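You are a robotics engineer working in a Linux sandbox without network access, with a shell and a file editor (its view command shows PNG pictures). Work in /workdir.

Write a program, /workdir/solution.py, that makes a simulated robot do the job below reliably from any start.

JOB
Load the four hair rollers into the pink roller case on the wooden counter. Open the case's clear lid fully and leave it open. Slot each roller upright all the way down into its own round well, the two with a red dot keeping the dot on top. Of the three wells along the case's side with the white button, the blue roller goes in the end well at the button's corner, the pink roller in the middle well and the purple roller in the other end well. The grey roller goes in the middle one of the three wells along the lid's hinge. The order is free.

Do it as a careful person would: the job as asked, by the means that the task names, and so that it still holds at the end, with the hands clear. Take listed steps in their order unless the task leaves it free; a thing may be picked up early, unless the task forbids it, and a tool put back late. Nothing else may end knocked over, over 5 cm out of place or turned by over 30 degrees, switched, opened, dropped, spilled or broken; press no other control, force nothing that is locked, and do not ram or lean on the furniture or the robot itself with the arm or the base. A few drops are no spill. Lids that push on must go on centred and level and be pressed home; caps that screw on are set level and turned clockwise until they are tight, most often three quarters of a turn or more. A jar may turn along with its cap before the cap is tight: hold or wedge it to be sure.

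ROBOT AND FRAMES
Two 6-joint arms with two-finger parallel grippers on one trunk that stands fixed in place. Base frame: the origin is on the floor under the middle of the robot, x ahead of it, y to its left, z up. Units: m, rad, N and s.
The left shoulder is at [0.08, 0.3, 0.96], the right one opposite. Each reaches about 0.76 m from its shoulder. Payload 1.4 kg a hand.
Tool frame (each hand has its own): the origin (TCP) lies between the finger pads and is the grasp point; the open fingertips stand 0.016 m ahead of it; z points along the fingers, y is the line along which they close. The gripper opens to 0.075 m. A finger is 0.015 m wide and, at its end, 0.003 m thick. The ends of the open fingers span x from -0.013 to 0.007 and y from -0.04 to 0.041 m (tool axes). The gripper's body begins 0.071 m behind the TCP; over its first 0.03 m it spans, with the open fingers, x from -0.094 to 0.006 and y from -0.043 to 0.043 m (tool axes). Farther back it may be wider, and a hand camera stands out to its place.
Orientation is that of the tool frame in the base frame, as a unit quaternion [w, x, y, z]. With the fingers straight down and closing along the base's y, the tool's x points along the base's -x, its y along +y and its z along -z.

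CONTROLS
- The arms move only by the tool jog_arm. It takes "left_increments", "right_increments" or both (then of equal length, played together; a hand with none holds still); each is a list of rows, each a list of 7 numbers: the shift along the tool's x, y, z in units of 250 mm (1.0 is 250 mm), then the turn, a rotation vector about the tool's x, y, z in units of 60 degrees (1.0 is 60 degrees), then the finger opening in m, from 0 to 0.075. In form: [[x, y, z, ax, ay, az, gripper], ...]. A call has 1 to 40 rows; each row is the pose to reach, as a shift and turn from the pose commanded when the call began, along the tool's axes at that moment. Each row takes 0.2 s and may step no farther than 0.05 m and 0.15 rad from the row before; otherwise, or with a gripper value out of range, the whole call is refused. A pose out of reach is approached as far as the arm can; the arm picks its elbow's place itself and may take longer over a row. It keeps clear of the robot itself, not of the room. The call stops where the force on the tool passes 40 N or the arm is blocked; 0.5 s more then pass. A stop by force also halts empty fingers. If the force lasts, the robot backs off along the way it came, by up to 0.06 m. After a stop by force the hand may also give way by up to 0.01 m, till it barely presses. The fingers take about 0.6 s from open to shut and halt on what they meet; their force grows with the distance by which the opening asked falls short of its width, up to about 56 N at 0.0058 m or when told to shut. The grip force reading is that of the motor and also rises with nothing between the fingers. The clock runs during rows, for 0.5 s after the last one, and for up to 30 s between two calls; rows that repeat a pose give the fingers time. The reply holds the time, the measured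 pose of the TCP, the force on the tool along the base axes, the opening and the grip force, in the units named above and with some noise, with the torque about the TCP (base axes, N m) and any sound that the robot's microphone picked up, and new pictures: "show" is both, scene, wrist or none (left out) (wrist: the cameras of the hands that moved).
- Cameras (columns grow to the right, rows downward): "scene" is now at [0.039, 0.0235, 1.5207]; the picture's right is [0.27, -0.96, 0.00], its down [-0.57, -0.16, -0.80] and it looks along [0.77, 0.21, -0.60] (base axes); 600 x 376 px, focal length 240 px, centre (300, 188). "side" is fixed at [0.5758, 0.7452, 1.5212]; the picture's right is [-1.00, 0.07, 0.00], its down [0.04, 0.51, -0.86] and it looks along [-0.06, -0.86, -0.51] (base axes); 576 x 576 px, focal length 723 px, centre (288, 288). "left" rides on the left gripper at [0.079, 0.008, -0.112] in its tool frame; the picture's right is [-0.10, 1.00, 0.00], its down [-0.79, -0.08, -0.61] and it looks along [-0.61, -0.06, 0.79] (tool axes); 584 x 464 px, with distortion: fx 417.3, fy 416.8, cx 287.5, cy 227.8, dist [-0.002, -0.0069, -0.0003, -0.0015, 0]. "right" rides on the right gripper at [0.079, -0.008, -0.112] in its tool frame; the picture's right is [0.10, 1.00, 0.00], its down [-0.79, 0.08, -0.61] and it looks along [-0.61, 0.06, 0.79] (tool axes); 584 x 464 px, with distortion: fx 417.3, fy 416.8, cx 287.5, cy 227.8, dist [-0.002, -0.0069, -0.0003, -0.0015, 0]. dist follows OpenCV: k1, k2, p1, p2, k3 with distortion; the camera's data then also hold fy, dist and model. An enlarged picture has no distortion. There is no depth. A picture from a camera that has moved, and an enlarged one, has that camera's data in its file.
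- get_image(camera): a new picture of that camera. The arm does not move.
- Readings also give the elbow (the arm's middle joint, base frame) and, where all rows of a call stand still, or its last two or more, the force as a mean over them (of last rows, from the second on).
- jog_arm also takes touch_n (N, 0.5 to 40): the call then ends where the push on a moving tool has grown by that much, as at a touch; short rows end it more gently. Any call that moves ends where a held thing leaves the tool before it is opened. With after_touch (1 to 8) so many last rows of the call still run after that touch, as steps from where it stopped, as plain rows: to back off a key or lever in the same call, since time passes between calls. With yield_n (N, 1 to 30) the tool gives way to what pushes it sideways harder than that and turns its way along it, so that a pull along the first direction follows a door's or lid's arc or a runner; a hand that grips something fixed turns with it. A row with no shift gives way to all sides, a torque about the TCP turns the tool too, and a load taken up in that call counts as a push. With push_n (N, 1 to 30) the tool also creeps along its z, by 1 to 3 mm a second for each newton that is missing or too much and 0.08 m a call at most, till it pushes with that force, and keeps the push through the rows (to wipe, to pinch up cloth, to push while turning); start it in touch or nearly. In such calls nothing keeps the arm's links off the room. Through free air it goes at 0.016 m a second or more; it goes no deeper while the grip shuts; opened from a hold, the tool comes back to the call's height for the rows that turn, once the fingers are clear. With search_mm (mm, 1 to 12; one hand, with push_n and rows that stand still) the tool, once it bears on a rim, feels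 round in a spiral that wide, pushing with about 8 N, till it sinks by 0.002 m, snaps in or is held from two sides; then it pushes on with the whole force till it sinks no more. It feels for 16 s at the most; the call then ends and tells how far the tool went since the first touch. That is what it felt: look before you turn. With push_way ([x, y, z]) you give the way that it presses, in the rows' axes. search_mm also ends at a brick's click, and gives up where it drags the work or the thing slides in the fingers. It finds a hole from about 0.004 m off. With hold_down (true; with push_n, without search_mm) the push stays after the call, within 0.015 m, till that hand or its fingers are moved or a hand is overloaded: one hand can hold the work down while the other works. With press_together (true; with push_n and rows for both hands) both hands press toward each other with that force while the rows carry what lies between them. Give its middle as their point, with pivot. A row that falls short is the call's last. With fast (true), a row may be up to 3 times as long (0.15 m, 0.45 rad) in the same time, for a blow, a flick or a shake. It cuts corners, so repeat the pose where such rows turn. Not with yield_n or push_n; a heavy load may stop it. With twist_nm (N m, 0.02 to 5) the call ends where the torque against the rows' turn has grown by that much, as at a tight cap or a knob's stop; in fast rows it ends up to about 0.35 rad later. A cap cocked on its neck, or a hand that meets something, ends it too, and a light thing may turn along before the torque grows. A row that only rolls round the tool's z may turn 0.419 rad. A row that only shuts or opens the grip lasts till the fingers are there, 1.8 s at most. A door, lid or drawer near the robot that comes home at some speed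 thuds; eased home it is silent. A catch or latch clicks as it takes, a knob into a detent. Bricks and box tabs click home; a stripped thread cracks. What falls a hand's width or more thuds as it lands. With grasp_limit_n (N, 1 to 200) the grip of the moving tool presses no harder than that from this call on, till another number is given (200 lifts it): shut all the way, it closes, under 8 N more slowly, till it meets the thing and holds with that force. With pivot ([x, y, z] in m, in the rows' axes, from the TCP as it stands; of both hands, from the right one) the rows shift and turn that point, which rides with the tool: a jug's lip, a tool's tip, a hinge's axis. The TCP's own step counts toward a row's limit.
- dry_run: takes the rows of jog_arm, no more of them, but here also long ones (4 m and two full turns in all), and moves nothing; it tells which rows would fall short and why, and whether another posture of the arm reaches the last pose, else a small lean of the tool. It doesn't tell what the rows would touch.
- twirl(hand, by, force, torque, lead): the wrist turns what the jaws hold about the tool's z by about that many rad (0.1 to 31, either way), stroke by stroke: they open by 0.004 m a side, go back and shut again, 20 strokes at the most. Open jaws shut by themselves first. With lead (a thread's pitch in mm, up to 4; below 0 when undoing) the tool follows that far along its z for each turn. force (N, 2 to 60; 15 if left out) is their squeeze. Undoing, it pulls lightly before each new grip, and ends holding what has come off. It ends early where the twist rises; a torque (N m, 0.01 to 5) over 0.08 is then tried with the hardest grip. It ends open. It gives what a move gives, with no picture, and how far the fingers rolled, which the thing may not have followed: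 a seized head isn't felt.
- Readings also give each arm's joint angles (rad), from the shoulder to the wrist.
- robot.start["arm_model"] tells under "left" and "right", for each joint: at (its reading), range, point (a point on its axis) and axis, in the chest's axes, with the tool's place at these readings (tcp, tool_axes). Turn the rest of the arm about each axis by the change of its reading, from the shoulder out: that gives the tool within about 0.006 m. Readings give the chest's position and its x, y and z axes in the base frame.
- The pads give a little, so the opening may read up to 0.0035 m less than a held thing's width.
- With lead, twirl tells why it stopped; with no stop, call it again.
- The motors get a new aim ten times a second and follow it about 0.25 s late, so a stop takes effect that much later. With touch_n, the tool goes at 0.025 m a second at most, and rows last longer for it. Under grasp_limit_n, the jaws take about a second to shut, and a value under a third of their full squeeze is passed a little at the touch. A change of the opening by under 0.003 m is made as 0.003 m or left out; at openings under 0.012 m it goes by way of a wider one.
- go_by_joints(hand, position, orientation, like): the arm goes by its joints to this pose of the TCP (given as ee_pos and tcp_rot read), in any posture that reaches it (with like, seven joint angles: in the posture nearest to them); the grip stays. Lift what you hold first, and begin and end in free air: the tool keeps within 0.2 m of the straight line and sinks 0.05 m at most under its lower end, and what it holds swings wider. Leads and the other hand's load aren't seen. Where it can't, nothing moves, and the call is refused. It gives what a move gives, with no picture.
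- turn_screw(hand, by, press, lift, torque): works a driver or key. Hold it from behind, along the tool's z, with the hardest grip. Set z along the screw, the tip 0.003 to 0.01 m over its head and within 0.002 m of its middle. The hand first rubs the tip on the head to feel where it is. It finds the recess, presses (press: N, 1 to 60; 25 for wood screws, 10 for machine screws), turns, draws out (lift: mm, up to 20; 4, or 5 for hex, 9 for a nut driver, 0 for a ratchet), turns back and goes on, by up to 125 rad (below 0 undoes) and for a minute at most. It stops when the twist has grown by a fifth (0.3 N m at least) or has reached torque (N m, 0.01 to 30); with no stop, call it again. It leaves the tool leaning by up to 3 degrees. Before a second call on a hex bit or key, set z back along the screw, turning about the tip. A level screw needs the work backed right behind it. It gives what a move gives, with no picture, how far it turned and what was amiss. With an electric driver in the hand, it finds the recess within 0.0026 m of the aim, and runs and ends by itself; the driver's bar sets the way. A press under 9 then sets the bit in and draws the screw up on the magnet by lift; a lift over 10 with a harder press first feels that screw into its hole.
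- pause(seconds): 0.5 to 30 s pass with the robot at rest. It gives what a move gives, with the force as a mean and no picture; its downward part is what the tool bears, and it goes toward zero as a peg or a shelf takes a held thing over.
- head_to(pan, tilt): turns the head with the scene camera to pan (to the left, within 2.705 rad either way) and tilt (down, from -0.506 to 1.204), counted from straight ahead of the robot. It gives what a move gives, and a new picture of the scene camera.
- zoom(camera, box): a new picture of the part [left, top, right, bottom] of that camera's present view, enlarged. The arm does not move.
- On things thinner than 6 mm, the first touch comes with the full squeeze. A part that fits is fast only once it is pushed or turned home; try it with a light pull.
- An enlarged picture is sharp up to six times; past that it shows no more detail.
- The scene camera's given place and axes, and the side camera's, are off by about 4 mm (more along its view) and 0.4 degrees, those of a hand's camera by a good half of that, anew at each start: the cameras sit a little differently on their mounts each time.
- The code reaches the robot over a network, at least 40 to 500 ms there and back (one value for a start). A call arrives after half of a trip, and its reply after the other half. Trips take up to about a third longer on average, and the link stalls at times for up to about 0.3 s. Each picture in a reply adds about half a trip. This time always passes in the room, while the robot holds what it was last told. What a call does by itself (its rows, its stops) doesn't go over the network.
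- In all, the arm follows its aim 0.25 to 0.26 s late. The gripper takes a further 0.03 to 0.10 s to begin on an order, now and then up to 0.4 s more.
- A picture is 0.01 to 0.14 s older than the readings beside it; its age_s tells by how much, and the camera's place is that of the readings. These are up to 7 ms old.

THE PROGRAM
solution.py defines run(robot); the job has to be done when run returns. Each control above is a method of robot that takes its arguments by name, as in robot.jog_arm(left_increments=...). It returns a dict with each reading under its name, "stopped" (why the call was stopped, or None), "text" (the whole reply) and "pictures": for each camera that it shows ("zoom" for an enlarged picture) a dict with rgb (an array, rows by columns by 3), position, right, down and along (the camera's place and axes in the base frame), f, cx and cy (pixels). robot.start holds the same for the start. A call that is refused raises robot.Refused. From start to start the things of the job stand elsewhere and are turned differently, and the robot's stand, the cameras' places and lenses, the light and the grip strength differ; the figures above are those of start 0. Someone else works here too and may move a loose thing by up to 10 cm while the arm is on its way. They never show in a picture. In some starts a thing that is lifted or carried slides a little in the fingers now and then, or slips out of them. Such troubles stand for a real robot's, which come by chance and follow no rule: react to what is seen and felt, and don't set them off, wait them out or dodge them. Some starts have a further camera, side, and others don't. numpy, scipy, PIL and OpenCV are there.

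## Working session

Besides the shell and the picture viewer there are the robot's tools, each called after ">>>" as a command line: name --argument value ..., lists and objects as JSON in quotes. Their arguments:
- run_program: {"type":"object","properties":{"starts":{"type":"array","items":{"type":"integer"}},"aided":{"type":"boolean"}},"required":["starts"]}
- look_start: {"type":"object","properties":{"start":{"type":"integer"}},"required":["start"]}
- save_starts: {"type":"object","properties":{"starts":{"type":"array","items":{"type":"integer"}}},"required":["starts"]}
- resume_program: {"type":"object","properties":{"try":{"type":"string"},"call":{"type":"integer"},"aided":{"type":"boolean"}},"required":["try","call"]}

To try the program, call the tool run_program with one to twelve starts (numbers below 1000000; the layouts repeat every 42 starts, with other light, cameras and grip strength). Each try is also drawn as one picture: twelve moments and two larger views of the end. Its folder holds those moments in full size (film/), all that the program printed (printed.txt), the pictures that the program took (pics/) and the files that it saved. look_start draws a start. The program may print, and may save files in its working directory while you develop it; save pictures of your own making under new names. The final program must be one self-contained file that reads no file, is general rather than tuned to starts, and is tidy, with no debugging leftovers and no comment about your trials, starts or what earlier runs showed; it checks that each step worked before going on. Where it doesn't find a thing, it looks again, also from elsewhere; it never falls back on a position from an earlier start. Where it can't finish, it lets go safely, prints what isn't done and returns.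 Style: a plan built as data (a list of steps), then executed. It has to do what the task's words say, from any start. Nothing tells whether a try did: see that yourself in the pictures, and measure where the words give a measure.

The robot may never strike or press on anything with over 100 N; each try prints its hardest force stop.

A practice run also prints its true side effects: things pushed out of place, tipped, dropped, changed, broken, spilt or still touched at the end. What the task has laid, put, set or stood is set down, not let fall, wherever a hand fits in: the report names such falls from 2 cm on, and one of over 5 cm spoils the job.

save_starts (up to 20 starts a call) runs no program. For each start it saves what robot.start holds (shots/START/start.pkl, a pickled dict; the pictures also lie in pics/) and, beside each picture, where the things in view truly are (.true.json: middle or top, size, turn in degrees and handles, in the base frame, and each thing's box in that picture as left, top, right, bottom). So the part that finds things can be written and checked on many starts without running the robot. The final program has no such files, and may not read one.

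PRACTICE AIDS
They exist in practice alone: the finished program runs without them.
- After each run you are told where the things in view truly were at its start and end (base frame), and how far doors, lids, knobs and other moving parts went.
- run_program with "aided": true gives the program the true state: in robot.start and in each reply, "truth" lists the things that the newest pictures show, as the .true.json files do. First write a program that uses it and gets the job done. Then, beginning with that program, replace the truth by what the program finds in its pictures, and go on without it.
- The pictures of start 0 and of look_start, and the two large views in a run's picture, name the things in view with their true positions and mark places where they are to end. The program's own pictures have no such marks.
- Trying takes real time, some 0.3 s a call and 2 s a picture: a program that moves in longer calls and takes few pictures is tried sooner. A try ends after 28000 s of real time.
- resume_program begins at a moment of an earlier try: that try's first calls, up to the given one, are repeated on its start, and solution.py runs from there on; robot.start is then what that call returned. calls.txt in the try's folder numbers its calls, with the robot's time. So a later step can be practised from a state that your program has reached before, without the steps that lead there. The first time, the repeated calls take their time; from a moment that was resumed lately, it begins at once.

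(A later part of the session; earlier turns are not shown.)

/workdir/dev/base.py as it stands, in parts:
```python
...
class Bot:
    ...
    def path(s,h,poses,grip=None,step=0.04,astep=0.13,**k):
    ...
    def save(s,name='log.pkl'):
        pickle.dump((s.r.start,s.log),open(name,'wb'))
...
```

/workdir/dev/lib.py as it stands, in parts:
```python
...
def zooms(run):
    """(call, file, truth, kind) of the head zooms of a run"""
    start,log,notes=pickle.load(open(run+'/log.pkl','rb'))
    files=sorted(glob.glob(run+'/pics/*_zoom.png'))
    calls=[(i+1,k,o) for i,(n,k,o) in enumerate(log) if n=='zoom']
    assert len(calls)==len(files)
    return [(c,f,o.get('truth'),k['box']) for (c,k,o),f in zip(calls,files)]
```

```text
truly, at the start (base frame, m): heated roller set lid middle [0.689, -0.01, 0.938], turned to -0.0 degrees (shut 0.0, open 105.0); heated roller middle [0.55, -0.04, 0.88], turned -48.0 degrees; back middle roller well top [0.736, -0.01, 0.885], turned -90.0 degrees; heated roller middle [0.59, 0.143, 0.88], turned 16.0 degrees; hair curler middle [0.549, -0.212, 0.88], turned -88.0 degrees; front middle roller well top [0.684, -0.01, 0.885], turned -90.0 degrees; hair curler middle [0.58, -0.148, 0.88], turned -40.0 degrees; front right roller well top [0.684, -0.07, 0.885], turned -90.0 degrees; morning pill organiser Sunday lid middle [0.525, 0.347, 0.872], turned to -0.0 degrees (shut 0.0, open 115.0); morning pill organiser Saturday lid middle [0.524, 0.378, 0.872], turned to -0.0 degrees (shut 0.0, open 115.0); morning pill organiser Friday lid middle [0.523, 0.409, 0.872], turned to -0.0 degrees (shut 0.0, open 115.0); morning pill organiser Thursday lid middle [0.522, 0.44, 0.872], turned to -0.0 degrees (shut 0.0, open 115.0); morning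 pill organiser middle [0.525, 0.44, 0.86], turned -88.0 degrees; morning pill organiser Wednesday lid middle [0.521, 0.471, 0.872], turned to -0.0 degrees (shut 0.0, open 115.0); morning pill organiser Tuesday lid middle [0.52, 0.502, 0.872], turned to -0.0 degrees (shut 0.0, open 115.0); saline bottle middle [0.61, 0.44, 0.909], turned -90.0 degrees
truly, at the end (base frame, m): heated roller set lid middle [0.772, -0.01, 1.046], turned to 105.0 degrees (shut 0.0, open 105.0); heated roller middle [0.736, -0.01, 0.915], turned -26.0 degrees; back middle roller well top [0.736, -0.01, 0.885], turned -90.0 degrees; heated roller middle [0.684, 0.05, 0.915], turned 13.0 degrees; front left roller well top [0.684, 0.05, 0.885], turned -90.0 degrees; hair curler middle [0.687, -0.01, 0.915], turned -71.0 degrees; front middle roller well top [0.684, -0.01, 0.885], turned -90.0 degrees; hair curler middle [0.685, -0.07, 0.915], turned -57.0 degrees; front right roller well top [0.684, -0.07, 0.885], turned -90.0 degrees; morning pill organiser Saturday lid middle [0.524, 0.378, 0.872], turned to -0.0 degrees (shut 0.0, open 115.0); morning pill organiser Sunday lid middle [0.525, 0.347, 0.872], turned to -0.0 degrees (shut 0.0, open 115.0); morning pill organiser Friday lid middle [0.523, 0.409, 0.872], turned to -0.0 degrees (shut 0.0, open 115.0); morning pill organiser Thursday lid middle [0.522, 0.44, 0.872], turned to -0.0 degrees (shut 0.0, open 115.0); morning pill organiser middle [0.525, 0.44, 0.86], turned -88.0 degrees; morning pill organiser Tuesday lid middle [0.52, 0.502, 0.872], turned to -0.0 degrees (shut 0.0, open 115.0); saline cap middle [0.61, 0.44, 0.972], turned -90.0 degrees
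truly, parts that move: heated roller set lid turns from 0 (shut) to 105 (open) degrees: -0 at the start, -0 to 105 on the way, 105 at the end; morning pill organiser Sunday lid turns from 0 (shut) to 115 (open) degrees: -0 at the start, -0 to -0 on the way, -0 at the end; morning pill organiser Saturday lid turns from 0 (shut) to 115 (open) degrees: -0 at the start, -0 to -0 on the way, -0 at the end; morning pill organiser Friday lid turns from 0 (shut) to 115 (open) degrees: -0 at the start, -0 to -0 on the way, -0 at the end; morning pill organiser Thursday lid turns from 0 (shut) to 115 (open) degrees: -0 at the start, -0 to -0 on the way, -0 at the end; morning pill organiser Wednesday lid turns from 0 (shut) to 115 (open) degrees: -0 at the start, -0 to -0 on the way, -0 at the end; morning pill organiser Tuesday lid turns from 0 (shut) to 115 (open) degrees: -0 at the start, -0 to -0 on the way, -0 at the end; morning pill organiser Monday lid turns from 0 (shut) to 115 (open) degrees: -0 at the start, -0 to -0 on the way, -0 at the end
Done: the lid is open and each roller is in its well

start 41: the program ran to its end; ended at 361 s after 206 calls; force stops 0; side effects: none; picture: runs/032_start41/film.png
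truly, at the start (base frame, m): heated roller set lid middle [0.689, -0.01, 0.938], turned to -0.0 degrees (shut 0.0, open 105.0); heated roller middle [0.508, 0.027, 0.88], turned 129.0 degrees; back middle roller well top [0.736, -0.01, 0.885], turned -90.0 degrees; heated roller middle [0.598, 0.114, 0.88], turned -153.0 degrees; front left roller well top [0.684, 0.05, 0.885], turned -90.0 degrees; hair curler middle [0.509, -0.147, 0.88], turned -87.0 degrees; front middle roller well top [0.684, -0.01, 0.885], turned -90.0 degrees; hair curler middle [0.676, -0.255, 0.88], turned 16.0 degrees; front right roller well top [0.684, -0.07, 0.885], turned -90.0 degrees; morning pill organiser Sunday lid middle [0.525, 0.347, 0.872], turned to -0.0 degrees (shut 0.0, open 115.0); morning pill organiser Saturday lid middle [0.524, 0.378, 0.872], turned to -0.0 degrees (shut 0.0, open 115.0); morning pill organiser Friday lid middle [0.523, 0.409, 0.872], turned to -0.0 degrees (shut 0.0, open 115.0); morning pill organiser Thursday lid middle [0.522, 0.44, 0.872], turned to -0.0 degrees (shut 0.0, open 115.0); morning pill organiser middle [0.525, 0.44, 0.86], turned -88.0 degrees; morning pill organiser Wednesday lid middle [0.521, 0.471, 0.872], turned to -0.0 degrees (shut 0.0, open 115.0); morning pill organiser Tuesday lid middle [0.52, 0.502, 0.872], turned to -0.0 degrees (shut 0.0, open 115.0)
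truly, at the end (base frame, m): heated roller set lid middle [0.772, -0.01, 1.046], turned to 105.0 degrees (shut 0.0, open 105.0); heated roller middle [0.735, -0.01, 0.915], turned 148.0 degrees; heated roller middle [0.684, 0.05, 0.915], turned -139.0 degrees; front left roller well top [0.684, 0.05, 0.885], turned -90.0 degrees; hair curler middle [0.683, -0.011, 0.915], turned -77.0 degrees; front middle roller well top [0.684, -0.01, 0.885], turned -90.0 degrees; hair curler middle [0.686, -0.071, 0.915], turned 20.0 degrees; front right roller well top [0.684, -0.07, 0.885], turned -90.0 degrees; morning pill organiser Saturday lid middle [0.524, 0.378, 0.872], turned to -0.0 degrees (shut 0.0, open 115.0); morning pill organiser Friday lid middle [0.523, 0.409, 0.872], turned to -0.0 degrees (shut 0.0, open 115.0); morning pill organiser Sunday lid middle [0.525, 0.347, 0.872], turned to -0.0 degrees (shut 0.0, open 115.0); morning pill organiser Thursday lid middle [0.522, 0.44, 0.872], turned to -0.0 degrees (shut 0.0, open 115.0); morning pill organiser Wednesday lid middle [0.521, 0.471, 0.872], turned to -0.0 degrees (shut 0.0, open 115.0); morning pill organiser middle [0.525, 0.44, 0.86], turned -88.0 degrees; morning pill organiser Tuesday lid middle [0.52, 0.502, 0.872], turned to -0.0 degrees (shut 0.0, open 115.0); saline cap middle [0.61, 0.44, 0.972], turned -90.0 degrees
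truly, parts that move: heated roller set lid turns from 0 (shut) to 105 (open) degrees: -0 at the start, -0 to 105 on the way, 105 at the end; morning pill organiser Sunday lid turns from 0 (shut) to 115 (open) degrees: -0 at the start, -0 to -0 on the way, -0 at the end; morning pill organiser Saturday lid turns from 0 (shut) to 115 (open) degrees: -0 at the start, -0 to -0 on the way, -0 at the end; morning pill organiser Friday lid turns from 0 (shut) to 115 (open) degrees: -0 at the start, -0 to -0 on the way, -0 at the end; morning pill organiser Thursday lid turns from 0 (shut) to 115 (open) degrees: -0 at the start, -0 to -0 on the way, -0 at the end; morning pill organiser Wednesday lid turns from 0 (shut) to 115 (open) degrees: -0 at the start, -0 to -0 on the way, -0 at the end; morning pill organiser Tuesday lid turns from 0 (shut) to 115 (open) degrees: -0 at the start, -0 to -0 on the way, -0 at the end; heated roller set power button slides from 0 (shut) to 3 (open) mm: -0 at the start, -0 to -0 on the way, -0 at the end
Done: the lid is open and each roller is in its well
```

```bash
cd /workdir && python - <<'EOF'
import glob,cv2,numpy as np,json
tiles=[]
for r in sorted(glob.glob('runs/032_*'))+sorted(glob.glob('runs/031_*')):
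    f=sorted(glob.glob(r+'/pics/*_zoom.png'))[-2]
    im=cv2.imread(f); h,w=im.shape[:2]
    im=im[int(h*.02):, int(w*.25):int(w*.75)]
    im=cv2.resize(im,(300,370),interpolation=cv2.INTER_AREA)
    cv2.putText(im,r.split('start')[1],(5,22),0,.7,(0,0,0),2); tiles.append(im)
tiles.append(np.zeros_like(tiles[0]))
cv2.imwrite('view/final_ends.png',np.vstack([np.hstack(tiles[i:i+5]) for i in(0,5,10)]))
Z=sorted(glob.glob('runs/032_start34/pics/*_zoom.png'))
f0=[json.load(open(z.replace('.png','.json')))['f'] for z in Z]
wide=[z for z,f in zip(Z,f0) if abs(f-f0[2])<0.05*f0[2]]
T=[]
for z in wide[4:16]:
    im=cv2.resize(cv2.imread(z),(375,235),interpolation=cv2.INTER_AREA); cv2.putText(im,z.split('/')[-1][:3],(5,20),0,.6,(0,0,255),2); T.append(im)
while len(T)%4: T.append(np.zeros_like(T[0]))
cv2.imwrite('view/final_34.png',np.vstack([np.hstack(T[i:i+4]) for i in range(0,len(T),4)]))
EOF
cmp solution.py runs/032_start41/solution.py && echo same file; cat runs/03[12]_*/printed.txt | sort | uniq -c
```

```text
same file
     14 Done: the lid is open and each roller is in its well
      1 the purple roller was moved
```

View /workdir/view/final_ends.png

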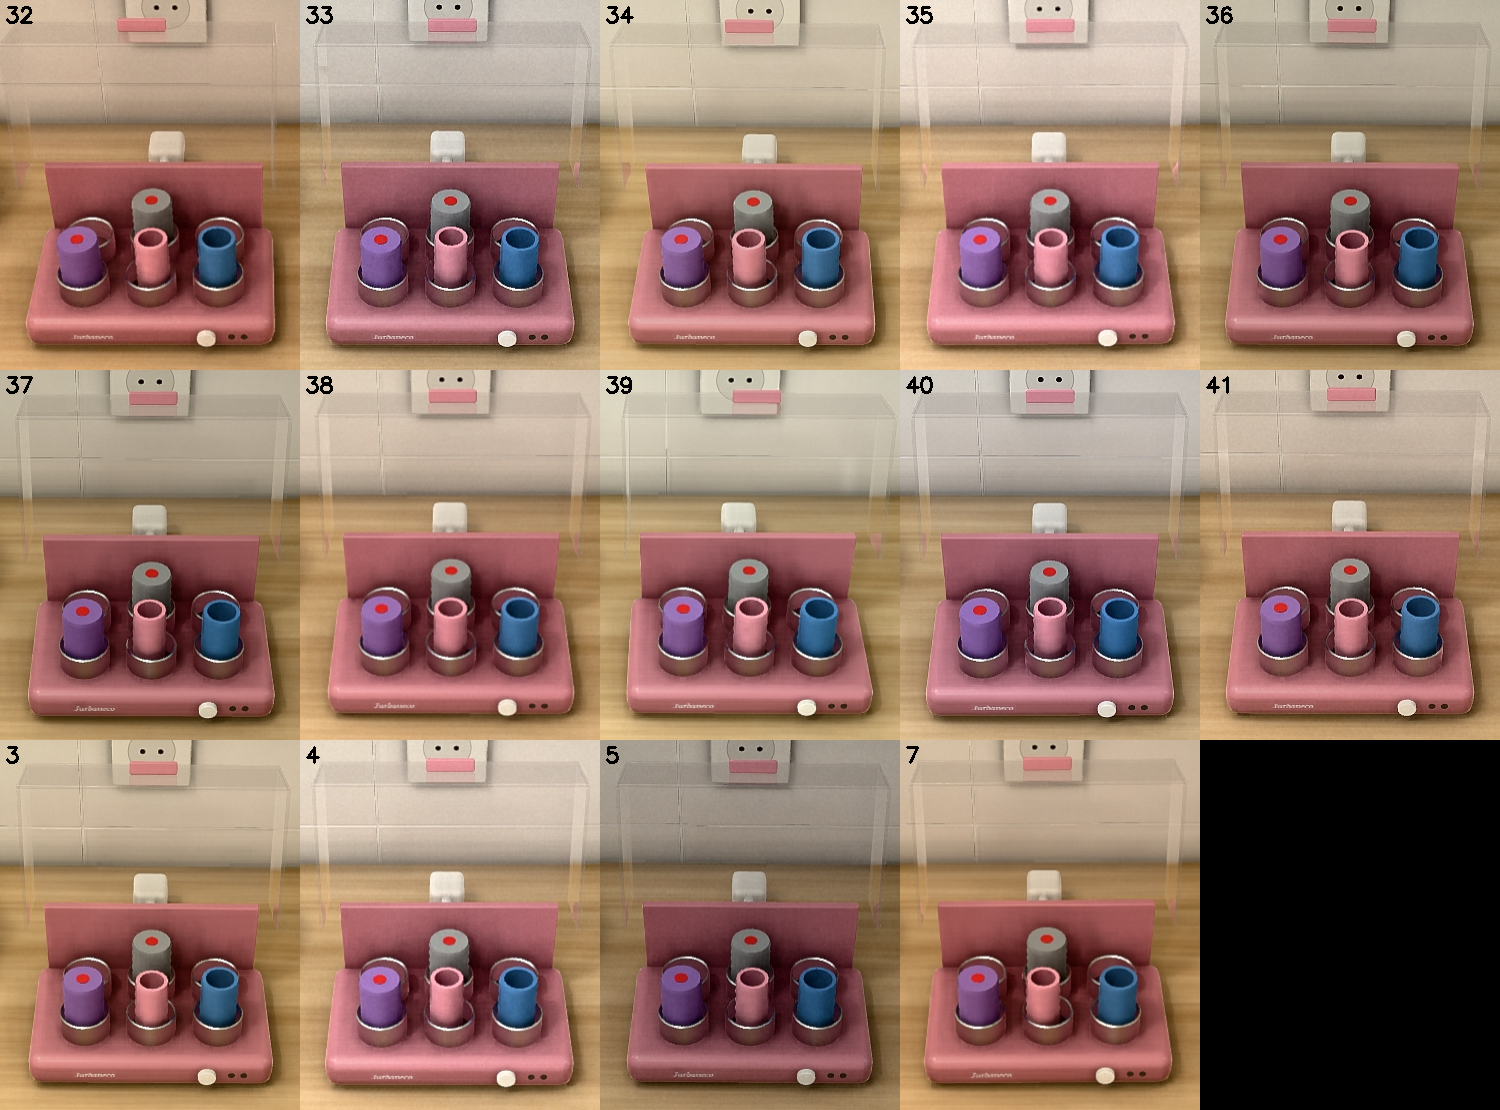

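View /workdir/view/final_34.png

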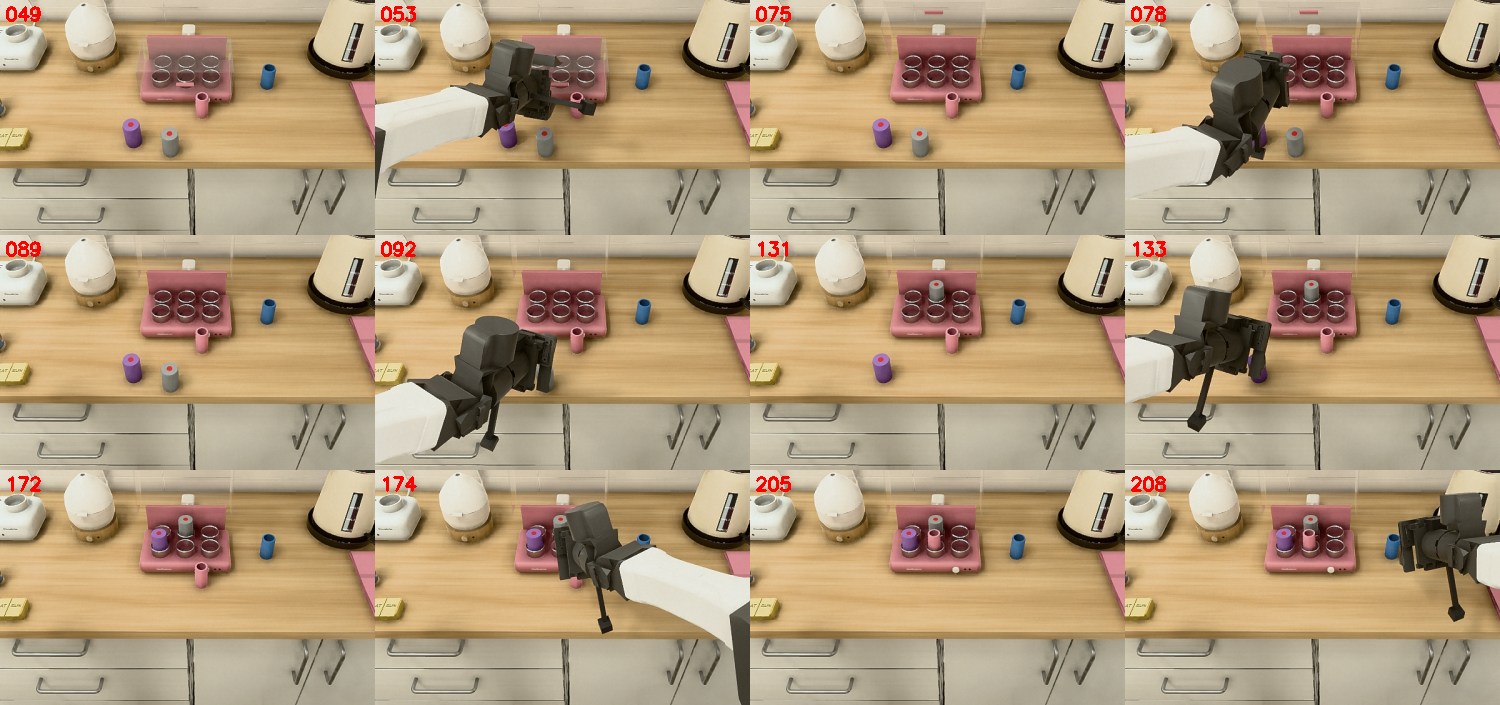

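```bash
cd /workdir && md5sum solution.py && wc -l solution.py && python3 -m py_compile solution.py && echo compiled; grep -nE "open\(|truth|NOTE|imwrite|\.save\(|pickle" solution.py | head; echo ---; ls runs | tail -16; echo ---; ls runs/032_start34; echo ---; cat runs/032_start34/printed.txt; echo ---; head -70 runs/032_start34/calls.txt | cut -c1-160; echo ---; ls runs/032_start34/pics | grep png | head -80
```

```text
98f0ca78412d734869741088d4553ed0  solution.py
1562 solution.py
compiled
---
030_start30
030_start31
031_start3
031_start4
031_start5
031_start7
032_start32
032_start33
032_start34
032_start35
032_start36
032_start37
032_start38
032_start39
032_start40
032_start41
---
calls.txt
film
film.png
pics
printed.txt
solution.py
---
the purple roller was moved
Done: the lid is open and each roller is in its well
---
1 2.4 s jog_arm
2 4.9 s jog_arm
3 6.2 s head_to
4 6.5 s zoom
5 8.0 s zoom
6 8.5 s zoom
7 10.2 s zoom
8 11.3 s zoom
9 12.1 s zoom
10 12.7 s zoom
11 16.5 s jog_arm
12 16.7 s get_image
13 19.9 s jog_arm
14 20.1 s get_image
15 23.5 s jog_arm
16 23.7 s get_image
17 26.2 s jog_arm
18 26.4 s get_image
19 28.2 s jog_arm
20 32.7 s jog_arm
21 32.9 s zoom
22 33.3 s zoom
23 38.2 s jog_arm
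24 38.5 s get_image
25 41.8 s jog_arm
26 42.0 s get_image
27 45.4 s jog_arm
28 45.5 s get_image
29 48.1 s jog_arm
30 48.3 s get_image
31 50.1 s jog_arm
32 55.2 s jog_arm
33 55.4 s zoom
34 55.9 s zoom
35 71.4 s jog_arm
36 71.6 s zoom
37 74.1 s jog_arm
38 78.8 s jog_arm
39 79.0 s zoom
40 79.5 s zoom
41 80.5 s zoom
42 112.0 s jog_arm
43 112.2 s zoom
44 115.5 s jog_arm
45 115.7 s get_image
46 117.5 s jog_arm
47 118.8 s jog_arm
48 120.9 s jog_arm
49 123.0 s jog_arm
50 124.7 s jog_arm
51 126.4 s jog_arm
52 128.1 s jog_arm
53 129.8 s jog_arm
54 132.2 s jog_arm
55 134.5 s jog_arm
56 136.8 s jog_arm
57 139.6 s jog_arm
58 142.5 s jog_arm
59 147.4 s jog_arm
60 147.6 s zoom
61 148.1 s zoom
62 153.0 s jog_arm
63 153.2 s zoom
64 156.7 s jog_arm
65 159.0 s jog_arm
66 161.3 s jog_arm
67 163.8 s jog_arm
68 166.6 s jog_arm
69 170.5 s jog_arm
70 175.2 s jog_arm
---
000_left.png
000_right.png
000_scene.png
000_side.png
003_scene.png
004_zoom.png
005_zoom.png
006_zoom.png
007_zoom.png
008_zoom.png
010_zoom.png
011_zoom.png
014_left.png
016_left.png
019_left.png
021_left.png
025_zoom.png
026_zoom.png
029_right.png
031_right.png
034_right.png
036_right.png
040_zoom.png
041_zoom.png
044_zoom.png
048_zoom.png
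049_zoom.png
050_zoom.png
053_zoom.png
055_left.png
074_zoom.png
075_zoom.png
078_zoom.png
088_zoom.png
089_zoom.png
092_zoom.png
094_left.png
097_left.png
101_left.png
103_left.png
105_left.png
108_left.png
124_left.png
130_zoom.png
131_zoom.png
133_zoom.png
135_left.png
138_left.png
142_left.png
144_left.png
146_left.png
148_left.png
165_left.png
171_zoom.png
172_zoom.png
174_zoom.png
176_right.png
179_right.png
183_right.png
185_right.png
187_right.png
189_right.png
191_right.png
199_right.png
204_zoom.png
205_zoom.png
208_zoom.png
210_right.png
213_right.png
216_right.png
218_right.png
221_right.png
223_right.png
225_right.png
237_right.png
242_zoom.png
243_zoom.png
```

```bash
cd /workdir && md5sum runs/031_start*/solution.py runs/032_start*/solution.py | cut -c1-32 | sort | uniq -c; for d in runs/031_start* runs/032_start*; do echo "$d: $(tr '\n' '|' < $d/printed.txt)"; done
python3 - <<'E'
from PIL import Image, ImageDraw
import glob, os
fs=sorted(glob.glob('runs/032_start34/pics/*_zoom.png')+glob.glob('runs/032_start34/pics/*_scene.png'))
fs=[f for f in fs if int(os.path.basename(f)[:3])<=92][:24]
W,H=400,280
m=Image.new('RGB',(W*4,H*((len(fs)+3)//4)),'white')
for i,f in enumerate(fs):
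    im=Image.open(f).convert('RGB'); im.thumbnail((W,H))
    d=ImageDraw.Draw(im); d.rectangle((0,0,110,14),fill='black'); d.text((2,1),os.path.basename(f),fill='yellow')
    m.paste(im,((i%4)*W,(i//4)*H))
m.save('view/final_34_early.png'); print(len(fs),m.size)
E
```

```text
     14 98f0ca78412d734869741088d4553ed0
runs/031_start3: Done: the lid is open and each roller is in its well|
runs/031_start4: Done: the lid is open and each roller is in its well|
runs/031_start5: Done: the lid is open and each roller is in its well|
runs/031_start7: Done: the lid is open and each roller is in its well|
runs/032_start32: Done: the lid is open and each roller is in its well|
runs/032_start33: Done: the lid is open and each roller is in its well|
runs/032_start34: the purple roller was moved|Done: the lid is open and each roller is in its well|
runs/032_start35: Done: the lid is open and each roller is in its well|
runs/032_start36: Done: the lid is open and each roller is in its well|
runs/032_start37: Done: the lid is open and each roller is in its well|
runs/032_start38: Done: the lid is open and each roller is in its well|
runs/032_start39: Done: the lid is open and each roller is in its well|
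runs/032_start40: Done: the lid is open and each roller is in its well|
runs/032_start41: Done: the lid is open and each roller is in its well|
24 (1600, 1680)
```

View /workdir/view/final_34_early.png

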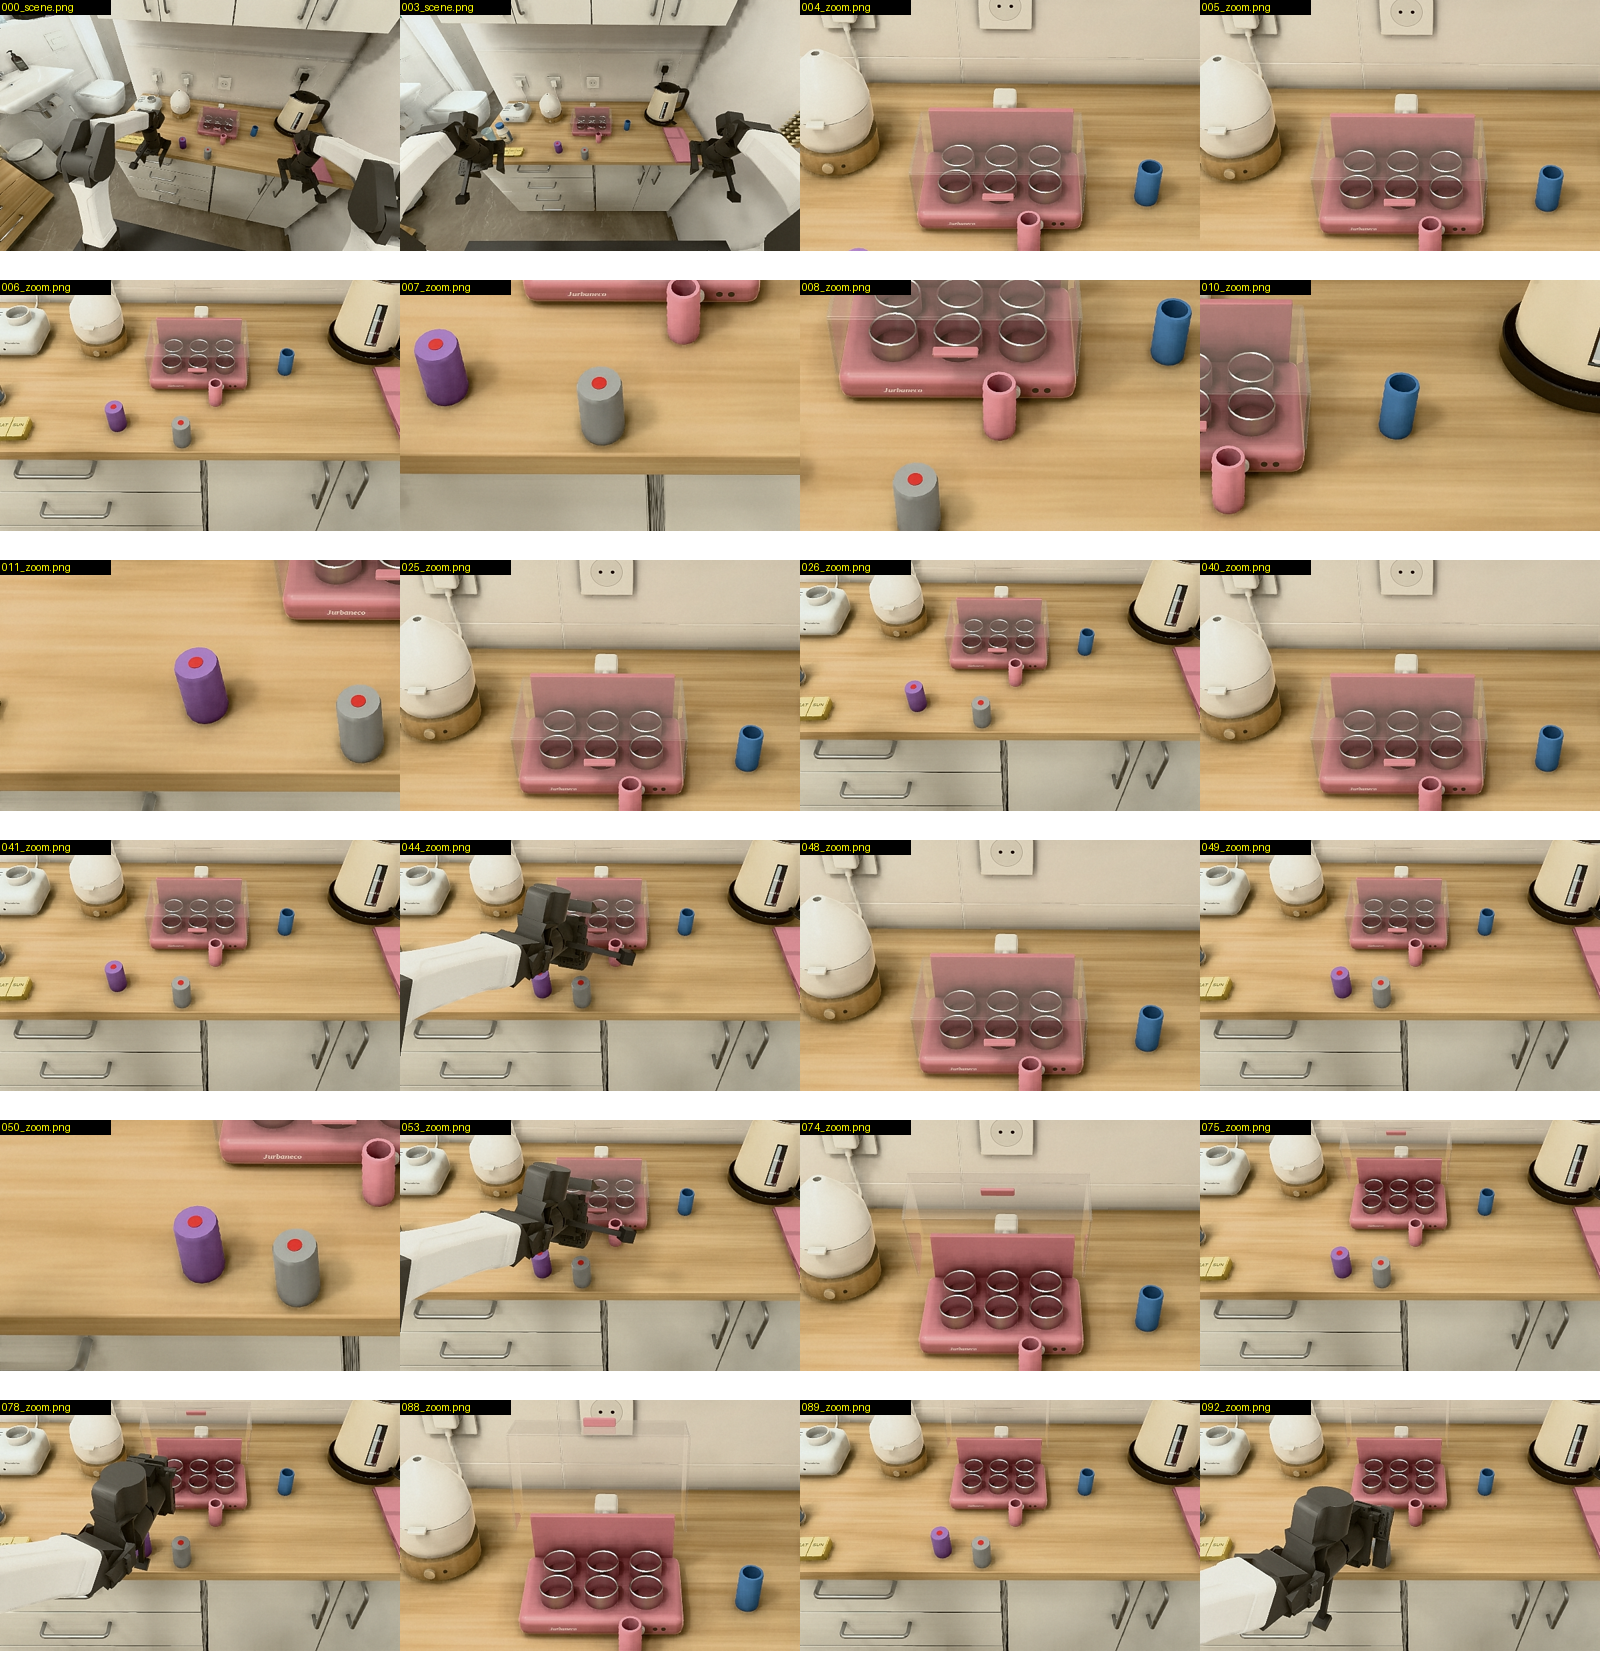

